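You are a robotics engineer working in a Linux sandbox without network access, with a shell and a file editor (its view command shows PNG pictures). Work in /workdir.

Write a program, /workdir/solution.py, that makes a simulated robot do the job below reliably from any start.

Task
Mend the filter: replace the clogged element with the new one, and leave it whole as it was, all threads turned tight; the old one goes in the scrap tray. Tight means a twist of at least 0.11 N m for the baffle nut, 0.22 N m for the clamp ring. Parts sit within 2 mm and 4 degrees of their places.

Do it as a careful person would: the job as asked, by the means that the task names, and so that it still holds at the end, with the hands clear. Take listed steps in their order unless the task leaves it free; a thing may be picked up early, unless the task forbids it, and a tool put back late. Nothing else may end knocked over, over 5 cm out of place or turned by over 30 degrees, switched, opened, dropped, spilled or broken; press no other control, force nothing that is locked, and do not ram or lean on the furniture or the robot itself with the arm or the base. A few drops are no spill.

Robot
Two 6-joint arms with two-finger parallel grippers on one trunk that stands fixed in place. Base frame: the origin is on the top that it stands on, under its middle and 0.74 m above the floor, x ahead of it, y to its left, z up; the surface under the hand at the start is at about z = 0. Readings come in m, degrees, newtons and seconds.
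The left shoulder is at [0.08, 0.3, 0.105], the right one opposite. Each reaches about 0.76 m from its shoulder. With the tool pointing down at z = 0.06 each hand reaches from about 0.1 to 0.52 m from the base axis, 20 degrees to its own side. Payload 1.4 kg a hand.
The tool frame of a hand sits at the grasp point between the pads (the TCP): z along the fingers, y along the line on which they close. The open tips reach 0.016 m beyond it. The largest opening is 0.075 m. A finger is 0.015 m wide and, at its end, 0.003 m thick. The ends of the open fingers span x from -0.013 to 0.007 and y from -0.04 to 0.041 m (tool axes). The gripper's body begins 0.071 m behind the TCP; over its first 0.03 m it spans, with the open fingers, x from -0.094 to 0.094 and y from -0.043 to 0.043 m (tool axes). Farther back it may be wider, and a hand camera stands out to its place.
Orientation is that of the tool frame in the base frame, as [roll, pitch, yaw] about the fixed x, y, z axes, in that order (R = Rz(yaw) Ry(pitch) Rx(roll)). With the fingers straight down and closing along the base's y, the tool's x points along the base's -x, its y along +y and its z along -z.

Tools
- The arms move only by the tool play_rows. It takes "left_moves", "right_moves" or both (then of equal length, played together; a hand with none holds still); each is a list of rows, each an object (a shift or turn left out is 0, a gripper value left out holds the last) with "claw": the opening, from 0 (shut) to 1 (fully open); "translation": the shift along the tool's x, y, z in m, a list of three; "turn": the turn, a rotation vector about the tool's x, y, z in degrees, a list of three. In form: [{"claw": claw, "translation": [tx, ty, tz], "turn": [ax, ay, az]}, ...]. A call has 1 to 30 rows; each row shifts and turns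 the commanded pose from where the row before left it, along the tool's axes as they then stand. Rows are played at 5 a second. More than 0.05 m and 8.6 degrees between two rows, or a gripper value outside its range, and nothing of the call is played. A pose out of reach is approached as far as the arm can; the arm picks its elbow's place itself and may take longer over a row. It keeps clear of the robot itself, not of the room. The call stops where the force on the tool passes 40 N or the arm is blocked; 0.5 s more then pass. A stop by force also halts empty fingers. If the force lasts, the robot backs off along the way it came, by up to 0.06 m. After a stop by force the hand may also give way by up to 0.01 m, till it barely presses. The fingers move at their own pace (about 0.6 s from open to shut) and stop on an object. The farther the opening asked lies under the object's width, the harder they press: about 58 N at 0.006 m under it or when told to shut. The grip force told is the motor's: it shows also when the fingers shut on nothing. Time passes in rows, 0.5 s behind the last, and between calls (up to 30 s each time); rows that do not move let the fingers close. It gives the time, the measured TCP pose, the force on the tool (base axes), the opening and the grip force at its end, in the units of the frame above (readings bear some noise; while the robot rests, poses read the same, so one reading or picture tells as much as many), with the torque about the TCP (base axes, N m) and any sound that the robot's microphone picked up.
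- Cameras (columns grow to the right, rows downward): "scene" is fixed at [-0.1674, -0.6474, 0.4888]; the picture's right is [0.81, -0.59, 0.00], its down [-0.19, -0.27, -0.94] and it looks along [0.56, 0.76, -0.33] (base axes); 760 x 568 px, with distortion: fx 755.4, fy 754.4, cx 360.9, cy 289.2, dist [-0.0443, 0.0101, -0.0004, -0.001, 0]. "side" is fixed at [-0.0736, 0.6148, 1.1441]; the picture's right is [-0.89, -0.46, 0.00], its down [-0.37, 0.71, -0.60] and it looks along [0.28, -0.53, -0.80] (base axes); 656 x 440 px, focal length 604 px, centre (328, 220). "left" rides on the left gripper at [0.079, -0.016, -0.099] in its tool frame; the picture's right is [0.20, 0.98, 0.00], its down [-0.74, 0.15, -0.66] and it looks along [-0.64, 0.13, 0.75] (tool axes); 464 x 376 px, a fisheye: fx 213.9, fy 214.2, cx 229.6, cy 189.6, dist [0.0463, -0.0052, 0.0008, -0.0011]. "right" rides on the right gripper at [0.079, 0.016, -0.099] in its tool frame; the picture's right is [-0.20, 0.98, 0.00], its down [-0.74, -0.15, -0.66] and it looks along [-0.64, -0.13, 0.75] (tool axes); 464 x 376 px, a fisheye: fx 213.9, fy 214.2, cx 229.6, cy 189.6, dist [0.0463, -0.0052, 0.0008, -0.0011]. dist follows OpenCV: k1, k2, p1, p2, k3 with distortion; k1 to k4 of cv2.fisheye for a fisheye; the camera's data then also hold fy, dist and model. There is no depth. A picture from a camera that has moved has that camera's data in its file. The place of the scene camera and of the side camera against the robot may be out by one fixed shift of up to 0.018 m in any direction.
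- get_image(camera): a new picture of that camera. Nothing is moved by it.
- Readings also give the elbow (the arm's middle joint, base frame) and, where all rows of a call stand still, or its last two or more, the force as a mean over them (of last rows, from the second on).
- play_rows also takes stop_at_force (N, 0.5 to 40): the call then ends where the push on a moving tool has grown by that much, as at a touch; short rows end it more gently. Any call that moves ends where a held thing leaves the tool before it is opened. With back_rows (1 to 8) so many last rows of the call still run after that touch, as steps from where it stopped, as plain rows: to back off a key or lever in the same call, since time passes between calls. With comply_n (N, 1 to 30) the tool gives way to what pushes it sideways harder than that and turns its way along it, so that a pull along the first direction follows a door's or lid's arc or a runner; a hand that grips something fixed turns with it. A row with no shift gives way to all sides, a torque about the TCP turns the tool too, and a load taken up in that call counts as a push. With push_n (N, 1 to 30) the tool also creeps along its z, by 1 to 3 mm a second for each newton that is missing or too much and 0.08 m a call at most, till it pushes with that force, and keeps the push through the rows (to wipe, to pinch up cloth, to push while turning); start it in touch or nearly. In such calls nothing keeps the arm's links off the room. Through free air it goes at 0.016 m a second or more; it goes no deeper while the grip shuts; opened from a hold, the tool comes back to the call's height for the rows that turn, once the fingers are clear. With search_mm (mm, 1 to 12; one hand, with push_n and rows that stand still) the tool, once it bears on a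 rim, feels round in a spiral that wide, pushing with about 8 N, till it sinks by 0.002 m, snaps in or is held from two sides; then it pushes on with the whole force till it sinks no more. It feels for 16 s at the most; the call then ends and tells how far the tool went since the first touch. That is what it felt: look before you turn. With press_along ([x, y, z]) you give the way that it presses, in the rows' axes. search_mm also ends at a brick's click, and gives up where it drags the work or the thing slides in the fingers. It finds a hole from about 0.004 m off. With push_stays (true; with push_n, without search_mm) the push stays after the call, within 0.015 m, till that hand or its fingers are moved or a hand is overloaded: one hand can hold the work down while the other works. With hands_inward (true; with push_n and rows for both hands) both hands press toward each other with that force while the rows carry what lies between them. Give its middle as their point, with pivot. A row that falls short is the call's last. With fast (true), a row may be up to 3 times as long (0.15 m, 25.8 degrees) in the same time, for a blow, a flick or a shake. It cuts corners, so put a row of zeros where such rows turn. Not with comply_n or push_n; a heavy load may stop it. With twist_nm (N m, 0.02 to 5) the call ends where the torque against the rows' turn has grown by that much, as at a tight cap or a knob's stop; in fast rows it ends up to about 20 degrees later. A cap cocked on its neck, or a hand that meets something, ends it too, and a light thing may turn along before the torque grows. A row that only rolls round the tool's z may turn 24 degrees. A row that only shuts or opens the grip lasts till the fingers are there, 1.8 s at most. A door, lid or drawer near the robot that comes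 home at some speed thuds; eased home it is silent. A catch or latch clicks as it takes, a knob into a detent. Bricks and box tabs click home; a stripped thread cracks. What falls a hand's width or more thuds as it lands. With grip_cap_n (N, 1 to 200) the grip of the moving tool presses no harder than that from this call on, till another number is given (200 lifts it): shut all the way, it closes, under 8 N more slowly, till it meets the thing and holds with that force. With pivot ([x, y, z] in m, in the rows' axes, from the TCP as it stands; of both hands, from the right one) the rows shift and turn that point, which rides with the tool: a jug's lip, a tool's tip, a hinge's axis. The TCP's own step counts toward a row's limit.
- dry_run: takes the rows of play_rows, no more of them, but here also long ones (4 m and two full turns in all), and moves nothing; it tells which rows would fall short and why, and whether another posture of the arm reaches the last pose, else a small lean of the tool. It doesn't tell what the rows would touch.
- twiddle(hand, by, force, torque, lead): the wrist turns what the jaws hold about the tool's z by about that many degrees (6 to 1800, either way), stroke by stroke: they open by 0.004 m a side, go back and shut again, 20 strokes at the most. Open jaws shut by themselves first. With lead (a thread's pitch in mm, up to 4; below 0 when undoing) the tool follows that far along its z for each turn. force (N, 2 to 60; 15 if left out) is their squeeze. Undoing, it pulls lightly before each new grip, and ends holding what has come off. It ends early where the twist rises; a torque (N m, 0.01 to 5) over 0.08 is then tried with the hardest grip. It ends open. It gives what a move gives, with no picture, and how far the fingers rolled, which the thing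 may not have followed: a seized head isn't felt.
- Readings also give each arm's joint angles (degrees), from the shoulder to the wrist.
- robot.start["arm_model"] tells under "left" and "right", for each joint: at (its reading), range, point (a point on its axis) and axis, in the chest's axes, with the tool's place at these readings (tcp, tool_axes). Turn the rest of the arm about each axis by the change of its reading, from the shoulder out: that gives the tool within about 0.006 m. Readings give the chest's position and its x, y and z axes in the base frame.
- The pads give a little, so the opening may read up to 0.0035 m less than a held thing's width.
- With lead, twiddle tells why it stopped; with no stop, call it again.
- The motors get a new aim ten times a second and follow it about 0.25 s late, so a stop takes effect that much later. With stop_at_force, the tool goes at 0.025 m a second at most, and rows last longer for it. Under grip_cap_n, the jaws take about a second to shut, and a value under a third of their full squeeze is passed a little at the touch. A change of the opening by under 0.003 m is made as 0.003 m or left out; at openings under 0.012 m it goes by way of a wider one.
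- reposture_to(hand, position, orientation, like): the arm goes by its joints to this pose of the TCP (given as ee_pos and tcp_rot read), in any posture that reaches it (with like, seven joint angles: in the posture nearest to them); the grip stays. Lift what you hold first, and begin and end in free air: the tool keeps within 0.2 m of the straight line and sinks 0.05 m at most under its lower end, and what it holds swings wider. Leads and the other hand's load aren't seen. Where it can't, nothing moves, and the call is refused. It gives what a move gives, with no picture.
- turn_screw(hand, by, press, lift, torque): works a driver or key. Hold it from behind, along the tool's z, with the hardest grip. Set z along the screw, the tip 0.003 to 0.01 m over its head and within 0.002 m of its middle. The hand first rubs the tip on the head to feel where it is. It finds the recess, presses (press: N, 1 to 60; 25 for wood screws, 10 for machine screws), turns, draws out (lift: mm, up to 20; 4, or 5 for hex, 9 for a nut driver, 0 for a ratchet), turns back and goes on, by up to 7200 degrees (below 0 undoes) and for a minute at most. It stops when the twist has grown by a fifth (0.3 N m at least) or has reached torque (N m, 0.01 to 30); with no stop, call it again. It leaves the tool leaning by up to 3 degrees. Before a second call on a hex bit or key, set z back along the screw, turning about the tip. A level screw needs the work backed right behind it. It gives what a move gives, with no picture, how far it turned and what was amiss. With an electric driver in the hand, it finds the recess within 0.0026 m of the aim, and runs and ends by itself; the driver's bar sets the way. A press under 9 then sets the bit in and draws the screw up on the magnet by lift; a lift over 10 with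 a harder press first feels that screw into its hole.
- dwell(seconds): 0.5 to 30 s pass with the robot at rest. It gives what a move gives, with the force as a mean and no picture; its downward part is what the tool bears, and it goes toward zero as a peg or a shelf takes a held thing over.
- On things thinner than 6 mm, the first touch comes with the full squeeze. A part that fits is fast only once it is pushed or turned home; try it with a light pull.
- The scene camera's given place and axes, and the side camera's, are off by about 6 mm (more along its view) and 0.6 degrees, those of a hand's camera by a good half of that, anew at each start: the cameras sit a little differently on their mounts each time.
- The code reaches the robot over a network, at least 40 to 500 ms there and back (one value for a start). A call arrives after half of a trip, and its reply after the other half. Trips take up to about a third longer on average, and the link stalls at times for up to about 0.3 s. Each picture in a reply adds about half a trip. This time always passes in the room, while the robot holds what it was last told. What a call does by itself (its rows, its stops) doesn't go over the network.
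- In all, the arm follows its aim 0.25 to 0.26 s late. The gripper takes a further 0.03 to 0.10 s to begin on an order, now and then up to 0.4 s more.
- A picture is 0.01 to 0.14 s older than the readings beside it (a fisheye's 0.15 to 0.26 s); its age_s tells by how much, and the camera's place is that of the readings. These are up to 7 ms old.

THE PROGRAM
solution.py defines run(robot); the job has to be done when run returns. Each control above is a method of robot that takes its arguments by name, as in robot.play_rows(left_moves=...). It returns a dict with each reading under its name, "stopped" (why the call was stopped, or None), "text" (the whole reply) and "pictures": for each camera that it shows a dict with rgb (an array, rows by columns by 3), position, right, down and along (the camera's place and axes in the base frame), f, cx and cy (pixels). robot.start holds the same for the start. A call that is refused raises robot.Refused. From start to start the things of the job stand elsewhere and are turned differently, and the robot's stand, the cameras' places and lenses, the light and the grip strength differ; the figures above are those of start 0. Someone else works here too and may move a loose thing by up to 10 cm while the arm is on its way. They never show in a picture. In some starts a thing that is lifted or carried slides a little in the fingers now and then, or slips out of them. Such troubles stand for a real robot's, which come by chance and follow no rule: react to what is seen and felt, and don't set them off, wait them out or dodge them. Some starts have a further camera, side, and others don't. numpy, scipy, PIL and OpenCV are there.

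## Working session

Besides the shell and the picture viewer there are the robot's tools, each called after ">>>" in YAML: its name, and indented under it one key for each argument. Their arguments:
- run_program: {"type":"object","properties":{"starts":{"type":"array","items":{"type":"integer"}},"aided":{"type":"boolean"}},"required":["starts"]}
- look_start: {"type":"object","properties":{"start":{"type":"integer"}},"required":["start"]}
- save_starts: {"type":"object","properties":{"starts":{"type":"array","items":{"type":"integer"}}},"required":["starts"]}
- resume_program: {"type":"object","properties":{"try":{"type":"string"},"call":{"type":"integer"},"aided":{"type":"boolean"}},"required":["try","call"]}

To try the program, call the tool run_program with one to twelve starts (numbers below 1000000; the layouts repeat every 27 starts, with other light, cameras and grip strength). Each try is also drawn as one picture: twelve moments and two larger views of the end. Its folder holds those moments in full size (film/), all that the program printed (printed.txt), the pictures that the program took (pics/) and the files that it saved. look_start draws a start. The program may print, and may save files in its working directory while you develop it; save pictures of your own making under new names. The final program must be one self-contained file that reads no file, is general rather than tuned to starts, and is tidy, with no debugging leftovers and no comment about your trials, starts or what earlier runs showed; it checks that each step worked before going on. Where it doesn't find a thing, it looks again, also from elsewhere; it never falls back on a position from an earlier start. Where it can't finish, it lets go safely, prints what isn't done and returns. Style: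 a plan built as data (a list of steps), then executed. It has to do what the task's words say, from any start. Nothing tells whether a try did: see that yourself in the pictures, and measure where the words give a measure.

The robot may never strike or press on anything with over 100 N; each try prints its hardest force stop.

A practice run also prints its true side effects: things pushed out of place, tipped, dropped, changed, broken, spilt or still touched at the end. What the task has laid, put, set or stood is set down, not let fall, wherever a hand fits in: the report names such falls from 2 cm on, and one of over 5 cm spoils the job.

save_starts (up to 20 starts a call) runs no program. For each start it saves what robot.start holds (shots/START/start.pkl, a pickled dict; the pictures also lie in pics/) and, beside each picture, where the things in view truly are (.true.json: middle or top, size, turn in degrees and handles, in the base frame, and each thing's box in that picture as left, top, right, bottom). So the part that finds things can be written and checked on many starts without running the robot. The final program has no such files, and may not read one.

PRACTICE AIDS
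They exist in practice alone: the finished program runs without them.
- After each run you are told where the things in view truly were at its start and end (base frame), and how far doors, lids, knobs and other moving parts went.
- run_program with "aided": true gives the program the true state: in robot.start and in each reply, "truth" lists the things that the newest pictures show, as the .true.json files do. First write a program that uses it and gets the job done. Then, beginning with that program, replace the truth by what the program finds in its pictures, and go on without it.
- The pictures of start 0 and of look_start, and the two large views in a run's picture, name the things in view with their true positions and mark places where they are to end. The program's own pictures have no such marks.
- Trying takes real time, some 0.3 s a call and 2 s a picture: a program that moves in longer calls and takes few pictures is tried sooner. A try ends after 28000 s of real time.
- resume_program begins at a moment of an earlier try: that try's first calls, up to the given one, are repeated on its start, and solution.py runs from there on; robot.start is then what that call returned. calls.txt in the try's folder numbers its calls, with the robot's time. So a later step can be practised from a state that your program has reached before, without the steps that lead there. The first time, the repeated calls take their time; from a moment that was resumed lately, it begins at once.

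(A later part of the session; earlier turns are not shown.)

```bash
cd /workdir && sed -n 1,270p src/50_job.py
```

```text
class Thread:
    """A threaded part and how the hand turns it: in strokes between two rolls, going round the filter's axis."""

    def __init__(self, part, pitch, turns, lean, rolls, offset, step, twist):
        self.part, self.pitch, self.turns, self.rolls, self.step, self.twist = part, pitch * MM, turns, rolls, step, twist
        self.hold = Hold(part, np.array(offset) * MM, lean, part.width)
        self.loose = part.home + self.pitch * turns


RING_THREAD = Thread(RING, 2, 3, -18, (-130, -45), (-1, 0, 11), 6, 0.55)
NUT_THREAD = Thread(NUT, 1, 6, 0, (-100, 100), (0, 0, 10), 8, 0.3)


class Goal:
    """Where a part's middle is to go, from how far above, and the arms and rolls that may bring it there."""

    def __init__(self, point, over, arms, rolls=(0, 30, -30, 60, -60, 90, -90)):
        self.point, self.over, self.arms, self.rolls = point, over, arms, rolls


# Where a hand looks round from: radius, heading, height, lean.
LOOKOUTS = [(0.22, heading, 0.2, 14) for heading in (75, 40, 5)]
FURTHER_LOOKOUTS = [(radius, heading, 0.19, 14) for radius in (0.3, 0.18) for heading in (-30, 0, 25, 50, 75, 95)]


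class Job:
    def __init__(self, robot):
        self.arms = [Arm(robot, side) for side in ("right", "left")]
        self.bench = Bench(self.arms)
        self.main = self.arms[0]

    # Moving and looking

    def lookout(self, arm, radius, heading, z, lean, roll=0):
        return arm.stance(arm.around(radius, heading, z), lean, roll * arm.inward)

    def go(self, arm, goal, opening):
        path = None if goal is None else self.bench.route(arm, goal, opening)
        if path is None or not arm.may_follow(path):
            return False
        arm.follow(path)
        return True

    def rest(self, arm):
        if np.abs(arm.q - arm.resting).max() > 5 and not self.go(arm, arm.resting, arm.opening):
            raise Trouble("the %s arm finds no clear way back" % arm.side)

    def try_travel(self, arm, frame, opening=None):
        """Put the other arm at rest and go there by a clear path, if there is one."""
        self.rest(self.arms[arm is self.arms[0]])
        if opening and arm.opening < opening - 3 * MM:
            arm.claw(opening)
        if not self.go(arm, arm.reach(frame), arm.opening):
            return False
        if opening and arm.opening > opening + 3 * MM:
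            arm.claw(opening)
        return True

    def travel(self, arm, frame, opening=None):
        if not self.try_travel(arm, frame, opening):
            raise Trouble("the %s arm finds no clear way" % arm.side)

    def blockers(self, arm, skip=None):
        held = [arm.pose().place(arm.hold.frame.place(arm.hold.part.points))] if arm.hold and arm.hold.part is not skip else []
        return arm.hand_solids() + held

    def look(self, arm):
        """A picture from the hand. Where it shows the filter's plate, that trues the arm up."""
        view = arm.look()
        fresh = len(arm.fixes) < 2
        if fresh:
            seen = find_plate(view)
            if seen is None:
                return view
            self.bench.site = self.bench.site or seen
            view.stand(self.bench.site @ seen.inverse() @ Frame(view.t, view.R))
        fix = fit_plate(view, self.bench.site, self.blockers(arm), (9, 5, 2.5, 2) if len(arm.fixes) < 4 else (4, 2.5, 2))
        if fix:
            arm.note_fix(*fix)
        view.stand(arm.pose() @ arm.mount())
        return view

    def fit(self, arm, view, part, guess, spread, reaches=(6, 3, 2), looks=None):
        """A part's frame near a guess, or None."""
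        frame, share = fit_looks(view, looks or [part.look], guess, spread, self.blockers(arm, part), reaches)
        return frame if share > 0.45 else None

    def spot(self, arm, view, part):
        """A part anywhere on the bench, or None."""
        others = [solid.corners() for solid in self.bench.solids([part])]
        for pixels in blobs(part.look.coloured(view.rgb) & view.lit, 25)[:12]:
            guess = Frame(view.on_level(pixels.mean(0), part.half))
            if norm(guess.p) > 0.75 or view.covered(guess.p[None], others + self.blockers(arm))[0]:
                continue
            area = cv2.contourArea(np.float32(view.pixels(view.outline(guess.place(part.look.points))[0])))
            frame = self.fit(arm, view, part, guess, (8, 8, 0, 0, 0, 0)) if 0.35 < len(pixels) / area < 1.6 else None
            if frame is not None:
                return frame
        return None

    def note_tray(self, arm, view, least):
        tray, share = find_tray(view, self.blockers(arm), self.bench.tray)
        if share > least:
            self.bench.tray = tray
        return share

    def search(self, found):
        """Look round with either hand till found(arm, view) is true."""
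        for lookouts in (LOOKOUTS, FURTHER_LOOKOUTS):
            for arm in sorted(self.arms, key=lambda arm: arm is not self.main):
                for lookout in lookouts:
                    if self.try_travel(arm, self.lookout(arm, *lookout)) and found(arm, self.look(arm)):
                        return True
        return False

    def locate(self, part):
        def found(arm, view):
            frame = self.spot(arm, view, part)
            if frame is not None:
                self.bench.places[part] = frame
            return frame is not None

        if part not in self.bench.places and not self.search(found):
            raise Trouble("the %s is nowhere to be seen" % part.name)
        return self.bench.places[part]

    def find_tray(self):
        if not self.search(lambda arm, view: self.note_tray(arm, view, 0.3) > 0.3):
            raise Trouble("the scrap tray is nowhere to be seen")

    # Getting to know the bench

    def draw_back(self):
        for arm in self.arms:
            arm.follow(between(arm.q, arm.resting))

    def calibrate(self, arm):
        """Find the filter with this hand and look at its plate from several sides."""
        for heading in (45, 70, 20, 95):
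            if not arm.fixes:
                arm.follow(between(arm.q, arm.reach(self.lookout(arm, 0.22, heading, 0.2, 14))))
                view = self.look(arm)
        if not arm.fixes:
            raise Trouble("the %s hand doesn't find the filter" % arm.side)
        for part in (RING, BOWL, NUT, OLD):
            self.bench.places[part] = Frame(self.bench.axis(part.home))
        for most, aside, z, lean, roll in ((0.26, 0, 0.2, 14, 0), (0.29, -18, 0.19, 12, 25), (0.36, 0, 0.19, 16, 70),
                                           (0.36, 0, 0.18, 16, 0), (0.36, 0, 0.19, 16, -70)):
            away = self.bench.site.p - arm.shoulder
            if self.try_travel(arm, self.lookout(arm, min(most, norm(away)), bearing(away) * arm.inward + aside, z, lean, roll)):
                view = self.look(arm)
                if len(arm.finger_fixes) < 3:
                    arm.note_fingers(view)
        if len(arm.fixes) < 4:
            raise Trouble("the %s hand sees too little of the filter" % arm.side)

    def survey(self):
        tray_share = 0.3
        for arm in self.arms:
            self.rest(self.arms[arm is self.arms[0]])
            self.calibrate(arm)
            for lookout in LOOKOUTS:
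                if self.try_travel(arm, self.lookout(arm, *lookout)):
                    view = self.look(arm)
                    tray_share = max(tray_share, self.note_tray(arm, view, tray_share))
                    frame, known = self.spot(arm, view, NEW), self.bench.places.get(NEW)
                    if frame is not None and (known is None or norm(frame.p - view.t) < 0.35):
                        self.bench.places[NEW] = frame
        self.main = min(self.arms, key=lambda arm: norm(self.bench.site.p - arm.shoulder) - 0.02 * arm.inward)
        self.locate(NEW)
        if self.bench.tray is None:
            self.find_tray()

    # Taking and setting down

    def on_filter(self, frame):
        return norm((frame.p - self.bench.site.p)[:2]) < 0.015

    def landing(self, arm, hold, goal):
        """The roll at which the arm can best set a held part on its goal, or None."""
        best = 3 * MM, None
        for roll in goal.rolls:
            path = [arm.reach(hold.stance(arm, goal.point + rise * UP, roll)) for rise in (0, goal.over)]
            if not any(q is None for q in path):
                things, floors = self.bench.gaps(arm, path, hold.part.opening, skip=[hold.part])
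                if min(things.min(), 8 * MM) > best[0] and floors.min() > -5 * MM:
                    best = min(things.min(), 8 * MM), roll
        return best[1]

    def grasps(self, part, frame, goal):
        """Ways to take a part from which it can be brought to the goal, as (arm, tool's frame), best first."""
        ways = []
        for arm in goal.arms:
            stretch = max(0.3, *(norm((point - arm.shoulder)[:2]) for point in (frame.p, goal.point)))
            for rank, lean in enumerate(part.leans):
                tools = [(roll, arm.stance(frame.p + part.rise * UP, lean, roll)) for roll in range(-100, 101, 10)]
                if self.landing(arm, hold_of(part, tools[0][1], frame), goal) is None:
                    continue
                for roll, tool in tools:
                    path = [arm.reach(tool), arm.reach(self.hover(part, frame, tool))]
                    if any(q is None for q in path):
                        continue
                    things, floors = self.bench.gaps(arm, path, part.opening, skip=[part, RING] if part is BOWL else [part])
                    if things.min() > 2 * MM and floors.min() > 0:
                        ways.append((min(things.min() / MM, 25) - 2 * rank - 0.03 * abs(roll) - 60 * stretch, arm, tool))
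        return [way[1:] for way in sorted(ways, key=lambda way: -way[0])]

    def hover(self, part, frame, tool):
        return tool.shifted((frame.place(part.points)[:, 2].max() + 0.03 - tool.p[2]) * UP)

    def approach(self, part, frame, goal):
        for arm, tool in self.grasps(part, frame, goal)[:30]:
            if self.try_travel(arm, self.hover(part, frame, tool), part.opening):
                return arm, tool
        raise Trouble("no hand can get at the %s" % part.name)

    def confirm(self, arm, part):
        """Look for a part where it is thought to be, and note where it is. False if it isn't about there."""
        view, known = self.look(arm), self.bench.places[part]
        if self.on_filter(known):
            return True
        looks = [part.look, RING_STANDING] if part is BOWL else None
        seen = self.fit(arm, view, part, known, (8, 8, 0, 0, 0, 0), (10, 5, 3, 2), looks)
        del self.bench.places[part]
        seen = seen or self.spot(arm, view, part)
        if seen is not None:
            self.bench.places[part] = seen
        return seen is not None and norm(seen.p - known.p) < 0.01

    def grip(self, arm, part, force):
        arm.claw(0, force)
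        if abs(arm.opening - part.width) > 4 * MM:
            arm.claw(part.opening)
            raise Trouble("the fingers missed the %s" % part.name)

    def take(self, part, goal):
        """Pick a part up, unless it is held already. Returns the arm."""
        for arm in self.arms:
            if arm.hold and arm.hold.part is part:
                return arm
        for _ in range(5):
            frame = self.locate(part)
            arm, tool = self.approach(part, frame, goal)
            if self.confirm(arm, part):
                arm.line(tool.shifted(self.bench.places[part].p - frame.p))
                if self.confirm(arm, part):
                    break
                arm.line(self.hover(part, frame, tool))
        else:
            raise Trouble("the %s isn't where it was seen" % part.name)
        arm.settle(tool.shifted(self.bench.places[part].p - frame.p), 1.2 * MM)
        self.grip(arm, part, part.force)
        self.lift(arm, part)
        return arm

    def lift(self, arm, part):
        """Take the gripped part over and draw it straight up."""
        frame, tool = self.bench.places.pop(part), arm.pose()
        arm.hold = hold_of(part, tool, frame)
        arm.hold.middle[1], arm.hold.opening = 0, arm.opening
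        if part is BOWL:
            self.bench.places.pop(RING, None)
        rise = part.clear - frame.p[2] if self.on_filter(frame) else 0.015
        arm.line(tool.shifted(rise * UP))

    def refit(self, arm):
        """See how the part now sits in the fingers."""
        view, hold = self.look(arm), arm.hold
        looks = [BOWL.look, RING_HANGING] if hold.part is BOWL else None
        seen = self.fit(arm, view, hold.part, arm.pose() @ hold.frame, (2, 0.5, 2, 0, 2, 0), (8, 4, 2.5, 2), looks)
```

```bash
cd /workdir && sed -n 270,511p src/50_job.py; cat src/60_plan.py
```

```text
        seen = self.fit(arm, view, hold.part, arm.pose() @ hold.frame, (2, 0.5, 2, 0, 2, 0), (8, 4, 2.5, 2), looks)
        if seen is not None:
            arm.hold = hold_of(hold.part, arm.pose(), seen)
            arm.hold.opening = arm.opening
        return view

    def carry(self, arm, goal):
        """Bring the held part over its goal. Returns the roll."""
        roll = self.landing(arm, arm.hold, goal)
        if roll is None:
            raise Trouble("the %s can't be brought to its place" % arm.hold.part.name)
        self.travel(arm, arm.hold.stance(arm, goal.point + goal.over * UP, roll))
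        return roll

    def release(self, arm, point):
        part, arm.hold = arm.hold.part, None
        self.bench.places[part] = Frame(point)
        arm.claw(part.opening)

    def set_down(self, arm, goal, roll):
        part = arm.hold.part
        arm.line(arm.hold.stance(arm, goal.point + 0.008 * UP, roll))
        arm.line(arm.hold.stance(arm, goal.point - 0.002 * UP, roll), 0.003, free=False)
        self.release(arm, goal.point)
        arm.line(self.hover(part, Frame(goal.point), arm.pose()))
        if not self.confirm(arm, part):
            raise Trouble("the %s isn't where it was set down" % part.name)

    def parking(self, part):
        """A free place on the bench, handy for the main arm and near the filter."""
        arm, bench = self.main, self.bench
        points = np.array([arm.around(radius, heading, part.half) for radius in np.arange(0.25, 0.34, 0.02)
                           for heading in range(-60, 100, 4)])
        room = np.min([solid.distance(points) for solid in bench.solids([part]) + bench.floors()], 0)
        for loose in [frame for frame in (bench.tray, bench.places.get(NEW)) if frame and not self.on_filter(frame)]:
            room = np.minimum(room, 0.55 * np.linalg.norm(points - loose.p, axis=1))
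        merit = 6 * np.minimum(room, 0.1) - np.linalg.norm(points - bench.site.p, axis=1)
        for k in np.argsort(-merit)[:40]:
            goal = Goal(points[k], 0.045, [arm])
            if self.landing(arm, Hold(part, np.array([0, 0, part.rise]), part.leans[0], 0), goal) is not None:
                return goal
        raise Trouble("there is no room for the %s" % part.name)

    def set_aside(self, part):
        if part in self.bench.places and not self.on_filter(self.bench.places[part]):
            return
        goal = self.parking(part)
        arm = self.take(part, goal)
        roll = self.carry(arm, goal)
        self.refit(arm)
        self.set_down(arm, goal, roll)

    def scrap(self, part):
        def goal():
            return Goal(self.bench.tray.p + (0.004 + part.half) * UP, 0.045, self.arms)

        arm = self.take(part, goal())
        for _ in range(4):
            aim = goal()
            roll = self.carry(arm, aim)
            if self.note_tray(arm, self.refit(arm), 0.25) <= 0.25:
                self.find_tray()
            elif norm(goal().point - aim.point) < 0.012:
                return self.set_down(arm, aim, roll)
        raise Trouble("the scrap tray isn't where it was seen")

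    # Putting parts on the filter

    def feel(self, arm, z, roll):
        """Lower the held part to this height on the filter's axis, circling where it comes to rest above that."""
        hold, axis = arm.hold, self.bench.axis(z - 3 * MM)

        def down():
            return arm.pose().place(hold.middle)[2] < z + 2.2 * MM

        if arm.pose().place(hold.middle)[2] > z + 0.02:
            arm.line(hold.stance(arm, axis + 0.013 * UP, roll), 0.005, free=False)
        arm.line(hold.stance(arm, axis, roll), 0.003, free=False)
        for radius in (1.2, 2.2, 3.2, 4.2):
            if down():
                return
            circle = [axis + about_z(angle) @ [radius * MM, 0, 0] for angle in range(0, 361, 30)]
            arm.follow(arm.path_through([hold.stance(arm, point, roll) for point in circle + [axis]]), free=False)
        if not down():
            arm.line(hold.stance(arm, self.bench.axis(hold.part.clear), roll))
            raise Trouble("the %s doesn't go down into its place" % hold.part.name)

    def insert(self, part, goal):
        """Bring a part on to the filter's axis and down as far as it goes. Returns the arm and its roll."""
        arm = self.take(part, goal)
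        roll = self.carry(arm, goal)
        self.refit(arm)
        arm.settle(arm.hold.stance(arm, self.bench.axis(part.clear), roll))
        for z in part.stages:
            self.feel(arm, z, roll)
        return arm, roll

    def check_height(self, arm, part, z, looks=None):
        seen = self.fit(arm, self.look(arm), part, Frame(self.bench.axis(z)), (0.3, 0.3, 6, 0, 0, 0), (10, 5, 3, 2), looks)
        if seen is None:
            raise Trouble("the %s isn't seen in its place" % part.name)
        self.bench.places[part] = seen
        if abs(seen.p[2] - z) > 2 * MM:
            raise Trouble("the %s sits %.1f mm off its height" % (part.name, (seen.p[2] - z) / MM))

    def mount(self, part):
        home = self.bench.axis(part.home)
        arm, roll = self.insert(part, Goal(home, part.clear - part.home, [self.main] if part is BOWL else self.arms))
        self.release(arm, home)
        arm.line(arm.pose().shifted(0.02 * UP))
        self.check_height(arm, part, part.home)
        if part is BOWL:
            self.bench.places[RING] = Frame(self.bench.axis(RING_THREAD.loose))

    # Threads

    def height(self, part):
        return self.bench.places[part].p[2]

    def orbit(self, hold, rolls, heights, free=False):
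        arm, count = self.main, int(abs(rolls[1] - rolls[0]) / 7) + 2
        marks = np.linspace((rolls[0], heights[0]), (rolls[1], heights[1]), count)[1:]
        arm.follow(arm.path_through([hold.stance(arm, self.bench.axis(z), roll) for roll, z in marks]), free)

    def sweep(self, thread):
        """The roll at which the hand comes to a threaded part, and the two ends of the strokes that it can reach."""
        arm = self.main
        ends = [-90 * arm.inward if thread.hold.lean else 90] * 3
        low, high = sorted(np.array(thread.rolls) * arm.inward)
        for end, step in ((1, -5), (2, 5)):
            while low <= ends[end] + step <= high and not any(
                    arm.reach(thread.hold.stance(arm, self.bench.axis(z), ends[end] + step)) is None
                    for z in (thread.part.home, thread.loose + 0.01)):
                ends[end] += step
        if ends[2] - ends[1] < 25:
            raise Trouble("the hand has no room to turn the %s" % thread.part.name)
        return ends

    def enter(self, thread, undoing):
        """Bring the open fingers round a threaded part, ready for a stroke. Returns the strokes' ends."""
        arm, z = self.main, self.height(thread.part)
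        way_in, low, high = self.sweep(thread)
        self.travel(arm, thread.hold.stance(arm, self.bench.axis(z + 0.01), way_in), thread.part.opening)
        self.look(arm)
        self.orbit(thread.hold, (way_in, low if undoing else high), (z + 0.01, z), free=True)
        self.look(arm)
        arm.settle(thread.hold.stance(arm, self.bench.axis(z), low if undoing else high))
        return low, high

    def stroke(self, thread, start, end, press=0.0, hold=None):
        before = self.height(thread.part)
        after = np.clip(before + thread.pitch * (end - start) / 360, thread.part.home, thread.loose)
        self.orbit(hold or thread.hold, (start, end), (before - press, after - press))
        self.bench.places[thread.part] = Frame(self.bench.axis(after))

    def swing_back(self, thread, start, end):
        self.main.claw(thread.part.opening)
        self.orbit(thread.hold, (start, end), [self.height(thread.part)] * 2, free=True)

    def comes_off(self, thread, roll, hold=None):
        """Pull lightly on the gripped part; it is lowered again if its thread holds it."""
        arm, hold, z = self.main, hold or thread.hold, self.height(thread.part)
        before = arm.pose().p[2]
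        arm.line(hold.stance(arm, self.bench.axis(z + 0.01), roll), free=False)
        off = arm.pose().p[2] - before > 5.5 * MM
        arm.line(hold.stance(arm, self.bench.axis(z), roll), free=False)
        return off

    def undo(self, thread):
        arm, part = self.main, thread.part
        low, high = self.enter(thread, undoing=True)
        for count in range(int(540 * thread.turns / (high - low))):
            self.grip(arm, part, 40 if count == 0 or self.height(part) >= thread.loose else 25)
            self.stroke(thread, low, high)
            if self.height(part) > thread.loose - thread.pitch / 4 and self.comes_off(thread, high):
                self.bench.places[part] = Frame(self.bench.axis(thread.loose))
                return self.lift(arm, part) if part is NUT else arm.claw(part.opening)
            self.swing_back(thread, high, low)
        raise Trouble("the %s doesn't come off its thread" % part.name)

    def start_nut(self):
        thread = NUT_THREAD
        low, high = self.sweep(thread)[1:]
        goal = Goal(self.bench.axis(thread.loose), NUT.clear - thread.loose, [self.main], (high - 10, high - 25))
        arm, roll = self.insert(NUT, goal)
        hold, arm.hold = arm.hold, None
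        self.bench.places[NUT] = Frame(goal.point)
        self.stroke(thread, roll, low + 10, 3 * MM, hold)
        off = self.comes_off(thread, low + 10, hold)
        arm.claw(NUT.opening)
        if off:
            self.bench.places[NUT] = Frame(goal.point)
            raise Trouble("the baffle nut doesn't catch its thread")

    def start_ring(self):
        thread = RING_THREAD
        low, high = self.enter(thread, undoing=False)
        for count in range(10):
            self.grip(self.main, RING, 12)
            self.stroke(thread, high, low, 2 * MM)
            if count and not self.comes_off(thread, low):
                return self.main.claw(RING.opening)
            if count:
                self.bench.places[RING] = Frame(self.bench.axis(thread.loose))
            self.swing_back(thread, low, high)
        raise Trouble("the clamp ring doesn't catch its thread")

    def tighten(self, thread):
        """Run a part down with a grip that slips before harm is done, then turn it on in steps till the twist is up."""
        arm, part = self.main, thread.part
        low, high = self.enter(thread, undoing=False)
        while (left := (self.height(part) - part.home) / thread.pitch * 360 - 40) > 15:
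            end = max(low, high - left)
            self.grip(arm, part, 6)
            self.stroke(thread, high, end)
            self.swing_back(thread, end, high)
        idle = 0.25
        for _ in range(int(540 / (high - low))):
            self.grip(arm, part, 28)
            for roll in np.arange(high, low + thread.step - 1, -thread.step):
                self.stroke(thread, roll, roll - thread.step)
                twist = arm.reply[arm.side + "_torque"][2]
                if twist > max(idle, 0.05) + thread.twist:
                    arm.claw(part.opening)
                    arm.line(arm.pose().shifted(0.012 * UP))
                    return self.check_height(arm, part, part.home)
                idle = min(idle, twist)
            self.swing_back(thread, roll - thread.step, high)
        raise Trouble("the %s doesn't come tight" % part.name)

    # Trouble and the end

    def recover(self):
        for arm in self.arms:
            if not arm.hold and arm.opening < OPEN - 5 * MM:
                arm.claw(OPEN if arm.opening > 0.05 else arm.opening + 0.02)

    def withdraw(self):
        for arm in self.arms:
            self.rest(arm)


PLAN = [
    ("draw the hands back", Job.draw_back),
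    ("find the filter, the scrap tray and the new element", Job.survey),
    ("undo the clamp ring", Job.undo, RING_THREAD),
    ("set the bowl and the ring aside", Job.set_aside, BOWL),
    ("undo the baffle nut", Job.undo, NUT_THREAD),
    ("set the baffle nut aside", Job.set_aside, NUT),
    ("put the clogged element in the scrap tray", Job.scrap, OLD),
    ("put the new element on the stem", Job.mount, NEW),
    ("start the baffle nut on its thread", Job.start_nut),
    ("tighten the baffle nut", Job.tighten, NUT_THREAD),
    ("put the bowl and the ring back", Job.mount, BOWL),
    ("start the clamp ring on its thread", Job.start_ring),
    ("tighten the clamp ring", Job.tighten, RING_THREAD),
    ("take the hands clear", Job.withdraw),
]
ATTEMPTS = 4


def perform(job, words, action, *things):
    """Carry out one step, going on from what is then found if it meets trouble."""
    for attempt in range(ATTEMPTS):
        try:
            if attempt:
                job.recover()
            action(job, *things)
            return True
        except Trouble as trouble:
            print("Trying to %s: %s." % (words, trouble))
    return False


def run(robot):
    job = Job(robot)
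    for number, step in enumerate(PLAN):
        if not perform(job, *step):
            print("Not done: %s." % "; ".join(words for words, *_ in PLAN[number:]))
            return
    print("The filter is mended.")
```

```bash
cd /workdir && cat dev/main.py dev/dbg.py dev/ld.py dev/off.py dev/ed.py dev/mont.py mk.sh dryall.sh; ls runs | tr '\n' ' '
```

```text
import time, traceback
TRUTH = {}
NAMES = {RING: 'clamp ring', BOWL: 'filter bowl', NUT: 'baffle nut', OLD: 'clogged element', NEW: 'new element'}
def _image(self, **kw):
    self.n += 1
    r = self._r.get_image(**kw); TRUTH.clear(); TRUTH.update({t['name']: t for t in r.get('truth', [])}); return r
Counted.get_image = _image
def true_of(job, part):
    t = TRUTH.get(NAMES[part])
    if t is None or getattr(job, 'F', None) is None: return None
    return job.bench.site.place(np.array(t['centre']) - job.F), t['tilt'], t['yaw']
def brief(x):
    if isinstance(x, (Part,)): return x.name
    if isinstance(x, Thread): return x.part.name
    if isinstance(x, Arm): return x.side
    if isinstance(x, Frame): return str((x.p * 1e3).round(1))
    if isinstance(x, Goal): return 'goal' + str((x.point * 1e3).round(0))
    if isinstance(x, (float, np.floating)): return '%.4g' % x
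    if isinstance(x, tuple): return '(' + ' '.join(brief(y) for y in x) + ')'
    if isinstance(x, (View, Hold, list)): return '.'
    return str(x)
def traced(name, after=None):
    f = getattr(Job, name)
    def g(job, *a, **k):
        r = f(job, *a, **k)
        extra = after(job, r, *a) if after else ''
        if extra is not None: print(f'  [{job.arms[0].robot.n}]', name, *map(brief, a), '->', brief(r), extra)
        return r
    setattr(Job, name, g)
_look = Job.look
def _keeping(job, arm):
    n = len(arm.fixes); v = _look(job, arm)
    keep(arm, v, f'{arm.robot.n}:' + sys._getframe(1).f_code.co_name + '<' + sys._getframe(2).f_code.co_name)
    SHOTS[-1].update(truth={NAMES[p]: true_of(job, p) for p in NAMES} if job.bench.site else {}, fixed=len(arm.fixes) > n,
                     hold=arm.hold and (arm.hold.part.name, arm.hold.middle.copy(), arm.hold.lean))
    return v
Job.look = _keeping
def _fit(job, r, arm, view, part, *a):
    t = true_of(job, part)
    return '' if t is None else f'err {(r.p - t[0]) * 1e3 if r else None} tilt {t[1]} share {SHARE[0]:.2f}' + ('' if SHOTS[-1]['fixed'] else ' nofix')
SHARE = [0]
_fl = fit_looks
def fit_looks(*a):
    r = _fl(*a); SHARE[0] = r[1]; return r
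def _fitshort(job, arm, view, part, guess, *a, **k):
    r = _jobfit(job, arm, view, part, guess, *a, **k)
    print(f'  [{arm.robot.n}] fit<{sys._getframe(1).f_code.co_name} {arm.side[0]} {part.name} moved', None if r is None else ((r.p - guess.p) * 1e3).round(1), _fit(job, r, arm, view, part) or f'share {SHARE[0]:.2f}')
    return r
_jobfit = Job.fit; Job.fit = _fitshort
def _held(job, r, arm, *a):
    h = arm.hold; t = true_of(job, h.part)
    return f'hold {(h.middle * 1e3).round(1)} lean {h.lean:.1f}' + ('' if t is None else f' true {(arm.pose().local(t[0]) * 1e3).round(1)} tilt {t[1]}')
traced('refit', _held)
traced('approach', lambda job, r, *a: f'lean {hold_of(a[0], r[1], a[1]).lean:.0f} q {r[0].q.round(0)}')
traced('carry'); traced('parking'); traced('comes_off'); traced('note_tray', lambda job, r, *a: brief(job.bench.tray) if r > .2 else None)
traced('feel', lambda job, r, arm, z, roll: f'at {(job.bench.site.local(arm.pose().place(arm.hold.middle)) * 1e3).round(1)}')
traced('stroke', lambda job, r, th, a, b, *k: f"tq {job.main.reply[job.main.side + '_torque'][2]}" if abs(a - b) < 9 else None)
class Stop(Exception): pass
_locate = Job.locate
def _aided_locate(job, part):
    if CHEAT and part not in job.bench.places:
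        r = job.arms[0].robot
        for cam in ('left', 'right', 'scene'):
            r.get_image(camera=cam); t = true_of(job, part)
            if t: break
        print('  DROPPED', part.name, t and ((t[0] - job.bench.site.p) * 1e3, t[1:]), true_of(job, RING))
        ckpt(r, 'drop%d' % r.n, (job, NUMBER[0]))
        if t is None or (t[1] > 8 and (t[1] < 172 or part not in (OLD, NEW))): raise Stop()
        job.bench.places[part] = Frame(t[0])
    return _locate(job, part)
Job.locate = _aided_locate
NUMBER, CHEAT = [0], True
def _lifted(job, r, arm, part):
    arm.robot.get_image(camera=arm.side)
    return _held(job, r, arm) + f' z {arm.pose().place(arm.hold.middle)[2] * 1e3:.1f}'
traced('lift', _lifted)
def run(robot):
    first = 0
    if RESUME:
        robot, (job, first) = restore(robot, '/workdir/runs/' + RESUME)
    else:
        robot = Counted(robot); job = Job(robot)
        T = {t['name']: t for t in robot.start.get('truth', [])}
        job.F = np.array(T['clamp ring']['centre']) * [1, 1, 0] if 'clamp ring' in T else None
    try:
        for number in range(first, min(LAST, len(PLAN))):
            step = PLAN[number]; NUMBER[0] = number
            ckpt(robot, str(number), (job, number))
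            print(f'STEP {number} [{robot.n}] t={max(a.reply["time_s"] for a in job.arms)} cpu={time.process_time():.0f}', step[0])
            if not perform(job, *step):
                print('NOT DONE', step[0]); break
        else: print('DONE', robot.n)
    except Stop: print('STOPPED')
    except Exception: traceback.print_exc(file=sys.stdout)
    print('SUMMARY'.ljust(1500))
    save(site=job.bench.site and (job.bench.site.p, job.bench.site.R))
RESUME, LAST = None, 99
import pickle
np.set_printoptions(linewidth=200, precision=2, suppress=True)
SHOTS = []
def truth(robot, cam):
    r = robot.get_image(camera=cam)
    return {t['name']: t for t in r.get('truth', [])}
def show(a, tag, goal=None):
    P = a.pose(); r = a.reply
    e = '' if goal is None else f' err={(P.p-goal.p)*1e3} rot={turn_of(P.R@goal.R.T)}'
    lag = '' if a.command is None else f' lag={a.command-a.motors}'
    print(f"{tag} t={r['time_s']} p={P.p*1e3}{e}{lag} f={r[a.side+'_contact_force']} tq={r[a.side+'_torque']} o={a.opening} g={r[a.side+'_finger_force']} {r['stopped'] or ''}", *[f'{k}:{v}' for k, v in r.items() if 'sound' in k or 'hear' in k])
def keep(a, view, tag):
    SHOTS.append(dict(tag=tag, side=a.side, view=view, tool=a.pose(), q=a.q, opening=a.opening))
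def save(**k):
    out = []
    for s in SHOTS:
        v = s['view']
        out.append(dict(s, tool=(s['tool'].p, s['tool'].R), view=dict(rgb=v.rgb.clip(0, 255).astype(np.uint8), position=v.t, right=v.R[:, 0], down=v.R[:, 1], along=v.R[:, 2], f=v.focal[0], fy=v.focal[1], cx=v.centre[0], cy=v.centre[1], dist=v.k)))
    pickle.dump((out, k), open('shots.pkl', 'wb'))
class Counted:
    def __init__(self, robot, n=0): self._r, self.n, self.start = robot, n, robot.start
    def __getattr__(self, k):
        if k == 'Refused': return self._r.Refused
        f = getattr(self._r, k)
        def g(**kw):
            self.n += 1
            r = f(**kw)
            if k == 'play_rows':
                s = 'left' if 'left_moves' in kw else 'right'
                extra = {x: y for x, y in r.items() if 'sound' in x or 'hear' in x or 'micro' in x}
                open('log.txt', 'a').write(f"{self.n} t={r['time_s']} {s[0]} {sys._getframe(2).f_code.co_name}<{sys._getframe(3).f_code.co_name} n={len(kw[s + '_moves'])} p={r[s + '_ee_pos']} o={r[s + '_opening']} g={r[s + '_finger_force']} f={r[s + '_contact_force']} tq={r[s + '_torque']} {r['stopped'] or ''} {extra or ''}\n")
                if extra or r['stopped']: print(f'  [{self.n}] !!', r['stopped'], extra, 'o', r[s + '_opening'])
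            return r
        return g
import io, sys, types
class _P(pickle.Pickler):
    def persistent_id(self, o):
        if isinstance(o, Counted): return 'robot'
        if isinstance(o, type) and globals().get(o.__name__) is o and o.__module__ == Frame.__module__: return 'cls:' + o.__name__
        if isinstance(o, (Part, Thread)): return 'cls:' + [k for k, v in globals().items() if v is o][0]
        if isinstance(o, dict) and 'pictures' in o and 'text' in o: return ('reply', {k: v for k, v in o.items() if k != 'pictures'})
def ckpt(robot, name, state):
    b = io.BytesIO(); _P(b).dump((robot.n, state)); open(f'ck_{name}.pkl', 'wb').write(b.getvalue())

def restore(robot, path):
    robot = Counted(robot)
    class U(pickle.Unpickler):
        def persistent_load(self, i):
            if isinstance(i, tuple): return i[1]
            return robot if i == 'robot' else globals()[i[4:]]
    robot.n, state = U(open(path, 'rb')).load()
    return robot, state
exec(open('/workdir/dev/off.py').read())
import sys; sys.path.insert(0,'/workdir/dev')
from mont import mont
def load(r):
    S,k=pickle.load(open(f'/workdir/runs/{r}/shots.pkl','rb'))
    out=[]
    for s in S:
        v=View(s['view']); v.rgb=s['view']['rgb'].astype(np.float32); out.append((s['tag'],v,Frame(*s['tool']),s['opening']))
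    return out
def zoom(v,c,half=50,s=6,dots=()):
    c=v.pixels(c); x0,y0=int(np.clip(c[0]-half,0,464-2*half)),int(np.clip(c[1]-half,0,376-2*half))
    im=cv2.resize(np.clip(255*(v.rgb/255)**.8,0,255).astype(np.uint8)[y0:y0+2*half,x0:x0+2*half],None,fx=s,fy=s,interpolation=cv2.INTER_CUBIC)
    for px,col in dots:
        for p in (np.asarray(px).reshape(-1,2)-[x0,y0]+.5)*s-.5: cv2.circle(im,(int(round(p[0])),int(round(p[1]))),1,col,-1)
    return im
import pickle,glob,numpy as np
G={'__name__':'sol'}
exec(''.join(open(f).read() for f in sorted(glob.glob('/workdir/src/*.py'))),globals())
np.set_printoptions(linewidth=200, precision=2, suppress=True)
class R:
    def __init__(s,n): s.start=pickle.load(open(f'/workdir/shots/{n}/start.pkl','rb'))
import sys
def sub(path, *pairs):
    s = open('/workdir/' + path).read()
    for a, b in zip(pairs[::2], pairs[1::2]):
        if s.count(a) != 1: print('!! %d matches in %s: %s' % (s.count(a), path, a[:70])); continue
        s = s.replace(a, b)
    open('/workdir/' + path, 'w').write(s)
def cut(path, start, end, new):
    s = open('/workdir/' + path).read()
    a = s.index(start); b = s.index(end, a) if end else len(s)
    open('/workdir/' + path, 'w').write(s[:a] + new + s[b:])
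import numpy as np, cv2
def mont(ims, n, path, s=1.0):
    ims=[cv2.resize(i,None,fx=s,fy=s,interpolation=cv2.INTER_CUBIC if s>1 else cv2.INTER_AREA) for i in ims]
    h=max(i.shape[0] for i in ims); w=max(i.shape[1] for i in ims)
    ims=[np.pad(i if i.ndim==3 else np.dstack([i]*3),((0,h-i.shape[0]),(0,w-i.shape[1]),(0,0))) for i in ims]
    while len(ims)%n: ims.append(np.zeros_like(ims[0]))
    cv2.imwrite(path,np.vstack([np.hstack(ims[i:i+n]) for i in range(0,len(ims),n)])[...,::-1])
#!/bin/bash
cd /workdir; cat src/*.py "$@" > solution.py; python3 -m py_compile solution.py && wc -l solution.py
cd /workdir; (python3 dev/dryplan.py 0 1 2 3 4 5 6 7 8 9 10 11 12 13 > /tmp/a.txt 2>&1 &  python3 dev/dryplan.py 14 15 16 17 18 19 20 21 22 23 24 25 26 > /tmp/b.txt 2>&1; wait); cat /tmp/a.txt /tmp/b.txt
003_start0 004_start0 004_start2 005_start0 005_start13 005_start2 005_start4 006_start0 006_start2 006_start4 007_start0 008_start0 009_start0 010_start0 011_start0 012_start0 013_start0 014_start0 015_start0 016_start0 017_start0 018_start0 019_start0 020_start0 021_start0 022_start0 022_start13 022_start7 022_start9 023_start1 023_start2 024_start1 024_start10 024_start13 024_start2 024_start25 024_start3 024_start4 024_start5 024_start6 024_start7 024_start8 024_start9 
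```

```bash
cd /workdir && for s in 1 2 3 4 5 6 7 8 9 10 13 25; do echo "== $s"; grep -E '!!|Trying|DROPPED|DONE|STOPPED|Error|Refused' runs/024_start$s/printed.txt | cut -c1-230; done
```

```text
== 1
  DROPPED baffle nut (array([ 82.33, 339.77,   8.  ]), (0, -109.0)) (array([0.13, 0.07, 0.01]), 0, -12.0)
Trying to tighten the clamp ring: the clamp ring isn't seen in its place.
Trying to tighten the clamp ring: the clamp ring isn't seen in its place.
Trying to tighten the clamp ring: the clamp ring isn't seen in its place.
Trying to tighten the clamp ring: the clamp ring isn't seen in its place.
NOT DONE tighten the clamp ring
== 2
DONE 550
== 3
DONE 557
== 4
Trying to put the clogged element in the scrap tray: the clogged element isn't where it was set down.
DONE 569
== 5
  DROPPED baffle nut (array([  57.05, -308.65,    8.  ]), (0, 160.0)) (array([ 0.12, -0.04,  0.01]), 0, -32.0)
  DROPPED bowl (array([-139.86,    8.67,   47.  ]), (0, -57.0)) (array([ 0.12, -0.04,  0.01]), 0, -32.0)
  DROPPED bowl (array([-139.86,    8.67,   47.  ]), (0, -57.0)) (array([ 0.12, -0.04,  0.01]), 0, -32.0)
  DROPPED bowl (array([-139.86,    8.67,   47.  ]), (0, -57.0)) (array([ 0.12, -0.04,  0.01]), 0, -32.0)
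  DROPPED bowl (array([-139.86,    8.67,   47.  ]), (0, -57.0)) (array([ 0.12, -0.04,  0.01]), 0, -32.0)
Trying to put the bowl and the ring back: the bowl isn't where it was seen.
  DROPPED bowl (array([-139.86,    8.67,   47.  ]), (0, -57.0)) (array([ 0.12, -0.04,  0.01]), 0, -32.0)
  DROPPED bowl (array([-139.86,    8.67,   47.  ]), (0, -57.0)) (array([ 0.12, -0.04,  0.01]), 0, -32.0)
  DROPPED bowl (array([-139.86,    8.67,   47.  ]), (0, -57.0)) (array([ 0.12, -0.04,  0.01]), 0, -32.0)
  DROPPED bowl (array([-139.86,    8.67,   47.  ]), (0, -57.0)) (array([ 0.12, -0.04,  0.01]), 0, -32.0)
  DROPPED bowl (array([-139.86,    8.67,   47.  ]), (0, -57.0)) (array([ 0.12, -0.04,  0.01]), 0, -32.0)
Trying to put the bowl and the ring back: the bowl isn't where it was seen.
  DROPPED bowl (array([-139.86,    8.67,   47.  ]), (0, -57.0)) (array([ 0.12, -0.04,  0.01]), 0, -32.0)
  DROPPED bowl (array([-139.86,    8.67,   47.  ]), (0, -57.0)) (array([ 0.12, -0.04,  0.01]), 0, -32.0)
  DROPPED bowl (array([-139.86,    8.67,   47.  ]), (0, -57.0)) (array([ 0.12, -0.04,  0.01]), 0, -32.0)
  DROPPED bowl (array([-139.86,    8.67,   47.  ]), (0, -57.0)) (array([ 0.12, -0.04,  0.01]), 0, -32.0)
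  DROPPED bowl (array([-139.86,    8.67,   47.  ]), (0, -57.0)) (array([ 0.12, -0.04,  0.01]), 0, -32.0)
Trying to put the bowl and the ring back: the bowl isn't where it was seen.
  DROPPED bowl (array([-139.86,    8.67,   47.  ]), (0, -57.0)) (array([ 0.12, -0.04,  0.01]), 0, -32.0)
  DROPPED bowl (array([-139.86,    8.67,   47.  ]), (0, -57.0)) (array([ 0.12, -0.04,  0.01]), 0, -32.0)
  DROPPED bowl (array([-139.86,    8.67,   47.  ]), (0, -57.0)) (array([ 0.12, -0.04,  0.01]), 0, -32.0)
  DROPPED bowl (array([-139.86,    8.67,   47.  ]), (0, -57.0)) (array([ 0.12, -0.04,  0.01]), 0, -32.0)
  DROPPED bowl (array([-139.86,    8.67,   47.  ]), (0, -57.0)) (array([ 0.12, -0.04,  0.01]), 0, -32.0)
Trying to put the bowl and the ring back: the bowl isn't where it was seen.
NOT DONE put the bowl and the ring back
== 6
  DROPPED bowl (array([-113.,  -10.,   47.]), (0, -70.0)) (array([ 0.09, -0.08,  0.01]), 0, -47.0)
  DROPPED bowl (array([-113.,  -10.,   47.]), (0, -70.0)) (array([ 0.09, -0.08,  0.01]), 0, -47.0)
  DROPPED bowl (array([-113.,  -10.,   47.]), (0, -70.0)) (array([ 0.09, -0.08,  0.01]), 0, -47.0)
  DROPPED bowl (array([-113.,  -10.,   47.]), (0, -70.0)) (array([ 0.09, -0.08,  0.01]), 0, -47.0)
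Trying to put the bowl and the ring back: the bowl isn't where it was seen.
  DROPPED bowl (array([-113.,  -10.,   47.]), (0, -70.0)) (array([ 0.09, -0.08,  0.01]), 0, -47.0)
  DROPPED bowl (array([-113.,  -10.,   47.]), (0, -70.0)) (array([ 0.09, -0.08,  0.01]), 0, -47.0)
  DROPPED bowl (array([-113.,  -10.,   47.]), (0, -70.0)) (array([ 0.09, -0.08,  0.01]), 0, -47.0)
  DROPPED bowl (array([-113.,  -10.,   47.]), (0, -70.0)) (array([ 0.09, -0.08,  0.01]), 0, -47.0)
  DROPPED bowl (array([-113.,  -10.,   47.]), (0, -70.0)) (array([ 0.09, -0.08,  0.01]), 0, -47.0)
Trying to put the bowl and the ring back: the bowl isn't where it was seen.
  DROPPED bowl (array([-113.,  -10.,   47.]), (0, -70.0)) (array([ 0.09, -0.08,  0.01]), 0, -47.0)
  DROPPED bowl (array([-113.,  -10.,   47.]), (0, -70.0)) (array([ 0.09, -0.08,  0.01]), 0, -47.0)
  DROPPED bowl (array([-113.,  -10.,   47.]), (0, -70.0)) (array([ 0.09, -0.08,  0.01]), 0, -47.0)
  DROPPED bowl (array([-113.,  -10.,   47.]), (0, -70.0)) (array([ 0.09, -0.08,  0.01]), 0, -47.0)
  DROPPED bowl (array([-113.,  -10.,   47.]), (0, -70.0)) (array([ 0.09, -0.08,  0.01]), 0, -47.0)
Trying to put the bowl and the ring back: the bowl isn't where it was seen.
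  DROPPED bowl (array([-113.,  -10.,   47.]), (0, -70.0)) (array([ 0.09, -0.08,  0.01]), 0, -47.0)
  DROPPED bowl (array([-113.,  -10.,   47.]), (0, -70.0)) (array([ 0.09, -0.08,  0.01]), 0, -47.0)
  DROPPED bowl (array([-113.,  -10.,   47.]), (0, -70.0)) (array([ 0.09, -0.08,  0.01]), 0, -47.0)
  DROPPED bowl (array([-113.,  -10.,   47.]), (0, -70.0)) (array([ 0.09, -0.08,  0.01]), 0, -47.0)
  DROPPED bowl (array([-113.,  -10.,   47.]), (0, -70.0)) (array([ 0.09, -0.08,  0.01]), 0, -47.0)
Trying to put the bowl and the ring back: the bowl isn't where it was seen.
NOT DONE put the bowl and the ring back
== 7
Trying to tighten the clamp ring: the clamp ring isn't seen in its place.
Trying to tighten the clamp ring: the clamp ring isn't seen in its place.
DONE 565
== 8
Trying to tighten the clamp ring: the clamp ring isn't seen in its place.
DONE 548
== 9
  [145] !! stopped in row 15 (left hand): the held thing left the tool; the commanded pose is now the measured one {} o 0.0
Trying to undo the clamp ring: the left arm was held up (stopped in row 15 (left hand): the held thing left the tool; the commanded pose is now the measured one).
Trying to start the baffle nut on its thread: the left arm was held up (out of reach).
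Trying to start the baffle nut on its thread: the left arm was held up (out of reach).
Refused: it found no way there; nothing moved
== 10
Trying to tighten the baffle nut: the baffle nut sits -2.3 mm off its height.
Trying to tighten the baffle nut: the baffle nut sits -2.6 mm off its height.
Trying to tighten the baffle nut: the baffle nut sits -2.8 mm off its height.
Trying to tighten the baffle nut: the baffle nut sits -2.8 mm off its height.
NOT DONE tighten the baffle nut
== 13
Trying to set the baffle nut aside: the baffle nut isn't where it was set down.
  DROPPED baffle nut (array([ 151.15, -285.48,    8.  ]), (0, 110.0)) (array([ 0.24, -0.18,  0.01]), 0, -87.0)
  DROPPED baffle nut (array([ 151.15, -285.48,    8.  ]), (0, 110.0)) (array([ 0.24, -0.18,  0.01]), 0, -87.0)
  DROPPED baffle nut (array([ 151.15, -285.48,    8.  ]), (0, 110.0)) (array([ 0.24, -0.18,  0.01]), 0, -87.0)
  DROPPED baffle nut (array([ 151.15, -285.48,    8.  ]), (0, 110.0)) (array([ 0.24, -0.18,  0.01]), 0, -87.0)
  DROPPED baffle nut (array([ 151.15, -285.48,    8.  ]), (0, 110.0)) (array([ 0.24, -0.18,  0.01]), 0, -87.0)
Trying to set the baffle nut aside: the baffle nut isn't where it was seen.
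  DROPPED baffle nut (array([ 151.15, -285.48,    8.  ]), (0, 110.0)) (array([ 0.24, -0.18,  0.01]), 0, -87.0)
  DROPPED baffle nut (array([ 151.15, -285.48,    8.  ]), (0, 110.0)) (array([ 0.24, -0.18,  0.01]), 0, -87.0)
  DROPPED baffle nut (array([ 151.15, -285.48,    8.  ]), (0, 110.0)) (array([ 0.24, -0.18,  0.01]), 0, -87.0)
  DROPPED baffle nut (array([ 151.15, -285.48,    8.  ]), (0, 110.0)) (array([ 0.24, -0.18,  0.01]), 0, -87.0)
  DROPPED baffle nut (array([ 151.15, -285.48,    8.  ]), (0, 110.0)) (array([ 0.24, -0.18,  0.01]), 0, -87.0)
Trying to set the baffle nut aside: the baffle nut isn't where it was seen.
  DROPPED baffle nut (array([ 151.15, -285.48,    8.  ]), (0, 110.0)) (array([ 0.24, -0.18,  0.01]), 0, -87.0)
  DROPPED baffle nut (array([ 151.15, -285.48,    8.  ]), (0, 110.0)) (array([ 0.24, -0.18,  0.01]), 0, -87.0)
  DROPPED baffle nut (array([ 151.15, -285.48,    8.  ]), (0, 110.0)) (array([ 0.24, -0.18,  0.01]), 0, -87.0)
  DROPPED baffle nut (array([ 151.15, -285.48,    8.  ]), (0, 110.0)) (array([ 0.24, -0.18,  0.01]), 0, -87.0)
  DROPPED baffle nut (array([ 151.15, -285.48,    8.  ]), (0, 110.0)) (array([ 0.24, -0.18,  0.01]), 0, -87.0)
Trying to set the baffle nut aside: the baffle nut isn't where it was seen.
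NOT DONE set the baffle nut aside
== 25
Trying to set the bowl and the ring aside: the bowl isn't where it was set down.
  DROPPED bowl (array([-134.,  -60.,   47.]), (0, -70.0)) (array([ 0.1 , -0.05,  0.01]), 0, -30.0)
  DROPPED bowl (array([-134.,  -60.,   47.]), (0, -70.0)) (array([ 0.1 , -0.05,  0.01]), 0, -30.0)
  DROPPED bowl (array([-134.,  -60.,   47.]), (0, -70.0)) (array([ 0.1 , -0.05,  0.01]), 0, -30.0)
  DROPPED bowl (array([-134.,  -60.,   47.]), (0, -70.0)) (array([ 0.1 , -0.05,  0.01]), 0, -30.0)
  DROPPED bowl (array([-134.,  -60.,   47.]), (0, -70.0)) (array([ 0.1 , -0.05,  0.01]), 0, -30.0)
Trying to set the bowl and the ring aside: the bowl isn't where it was seen.
  DROPPED bowl (array([-134.,  -60.,   47.]), (0, -70.0)) (array([ 0.1 , -0.05,  0.01]), 0, -30.0)
  DROPPED bowl (array([-134.,  -60.,   47.]), (0, -70.0)) (array([ 0.1 , -0.05,  0.01]), 0, -30.0)
  DROPPED bowl (array([-134.,  -60.,   47.]), (0, -70.0)) (array([ 0.1 , -0.05,  0.01]), 0, -30.0)
  DROPPED bowl (array([-134.,  -60.,   47.]), (0, -70.0)) (array([ 0.1 , -0.05,  0.01]), 0, -30.0)
  DROPPED bowl (array([-134.,  -60.,   47.]), (0, -70.0)) (array([ 0.1 , -0.05,  0.01]), 0, -30.0)
Trying to set the bowl and the ring aside: the bowl isn't where it was seen.
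  DROPPED bowl (array([-134.,  -60.,   47.]), (0, -70.0)) (array([ 0.1 , -0.05,  0.01]), 0, -30.0)
  DROPPED bowl (array([-134.,  -60.,   47.]), (0, -70.0)) (array([ 0.1 , -0.05,  0.01]), 0, -30.0)
  DROPPED bowl (array([-134.,  -60.,   47.]), (0, -70.0)) (array([ 0.1 , -0.05,  0.01]), 0, -30.0)
  DROPPED bowl (array([-134.,  -60.,   47.]), (0, -70.0)) (array([ 0.1 , -0.05,  0.01]), 0, -30.0)
  DROPPED bowl (array([-134.,  -60.,   47.]), (0, -70.0)) (array([ 0.1 , -0.05,  0.01]), 0, -30.0)
Trying to set the bowl and the ring aside: the bowl isn't where it was seen.
NOT DONE set the bowl and the ring aside
```

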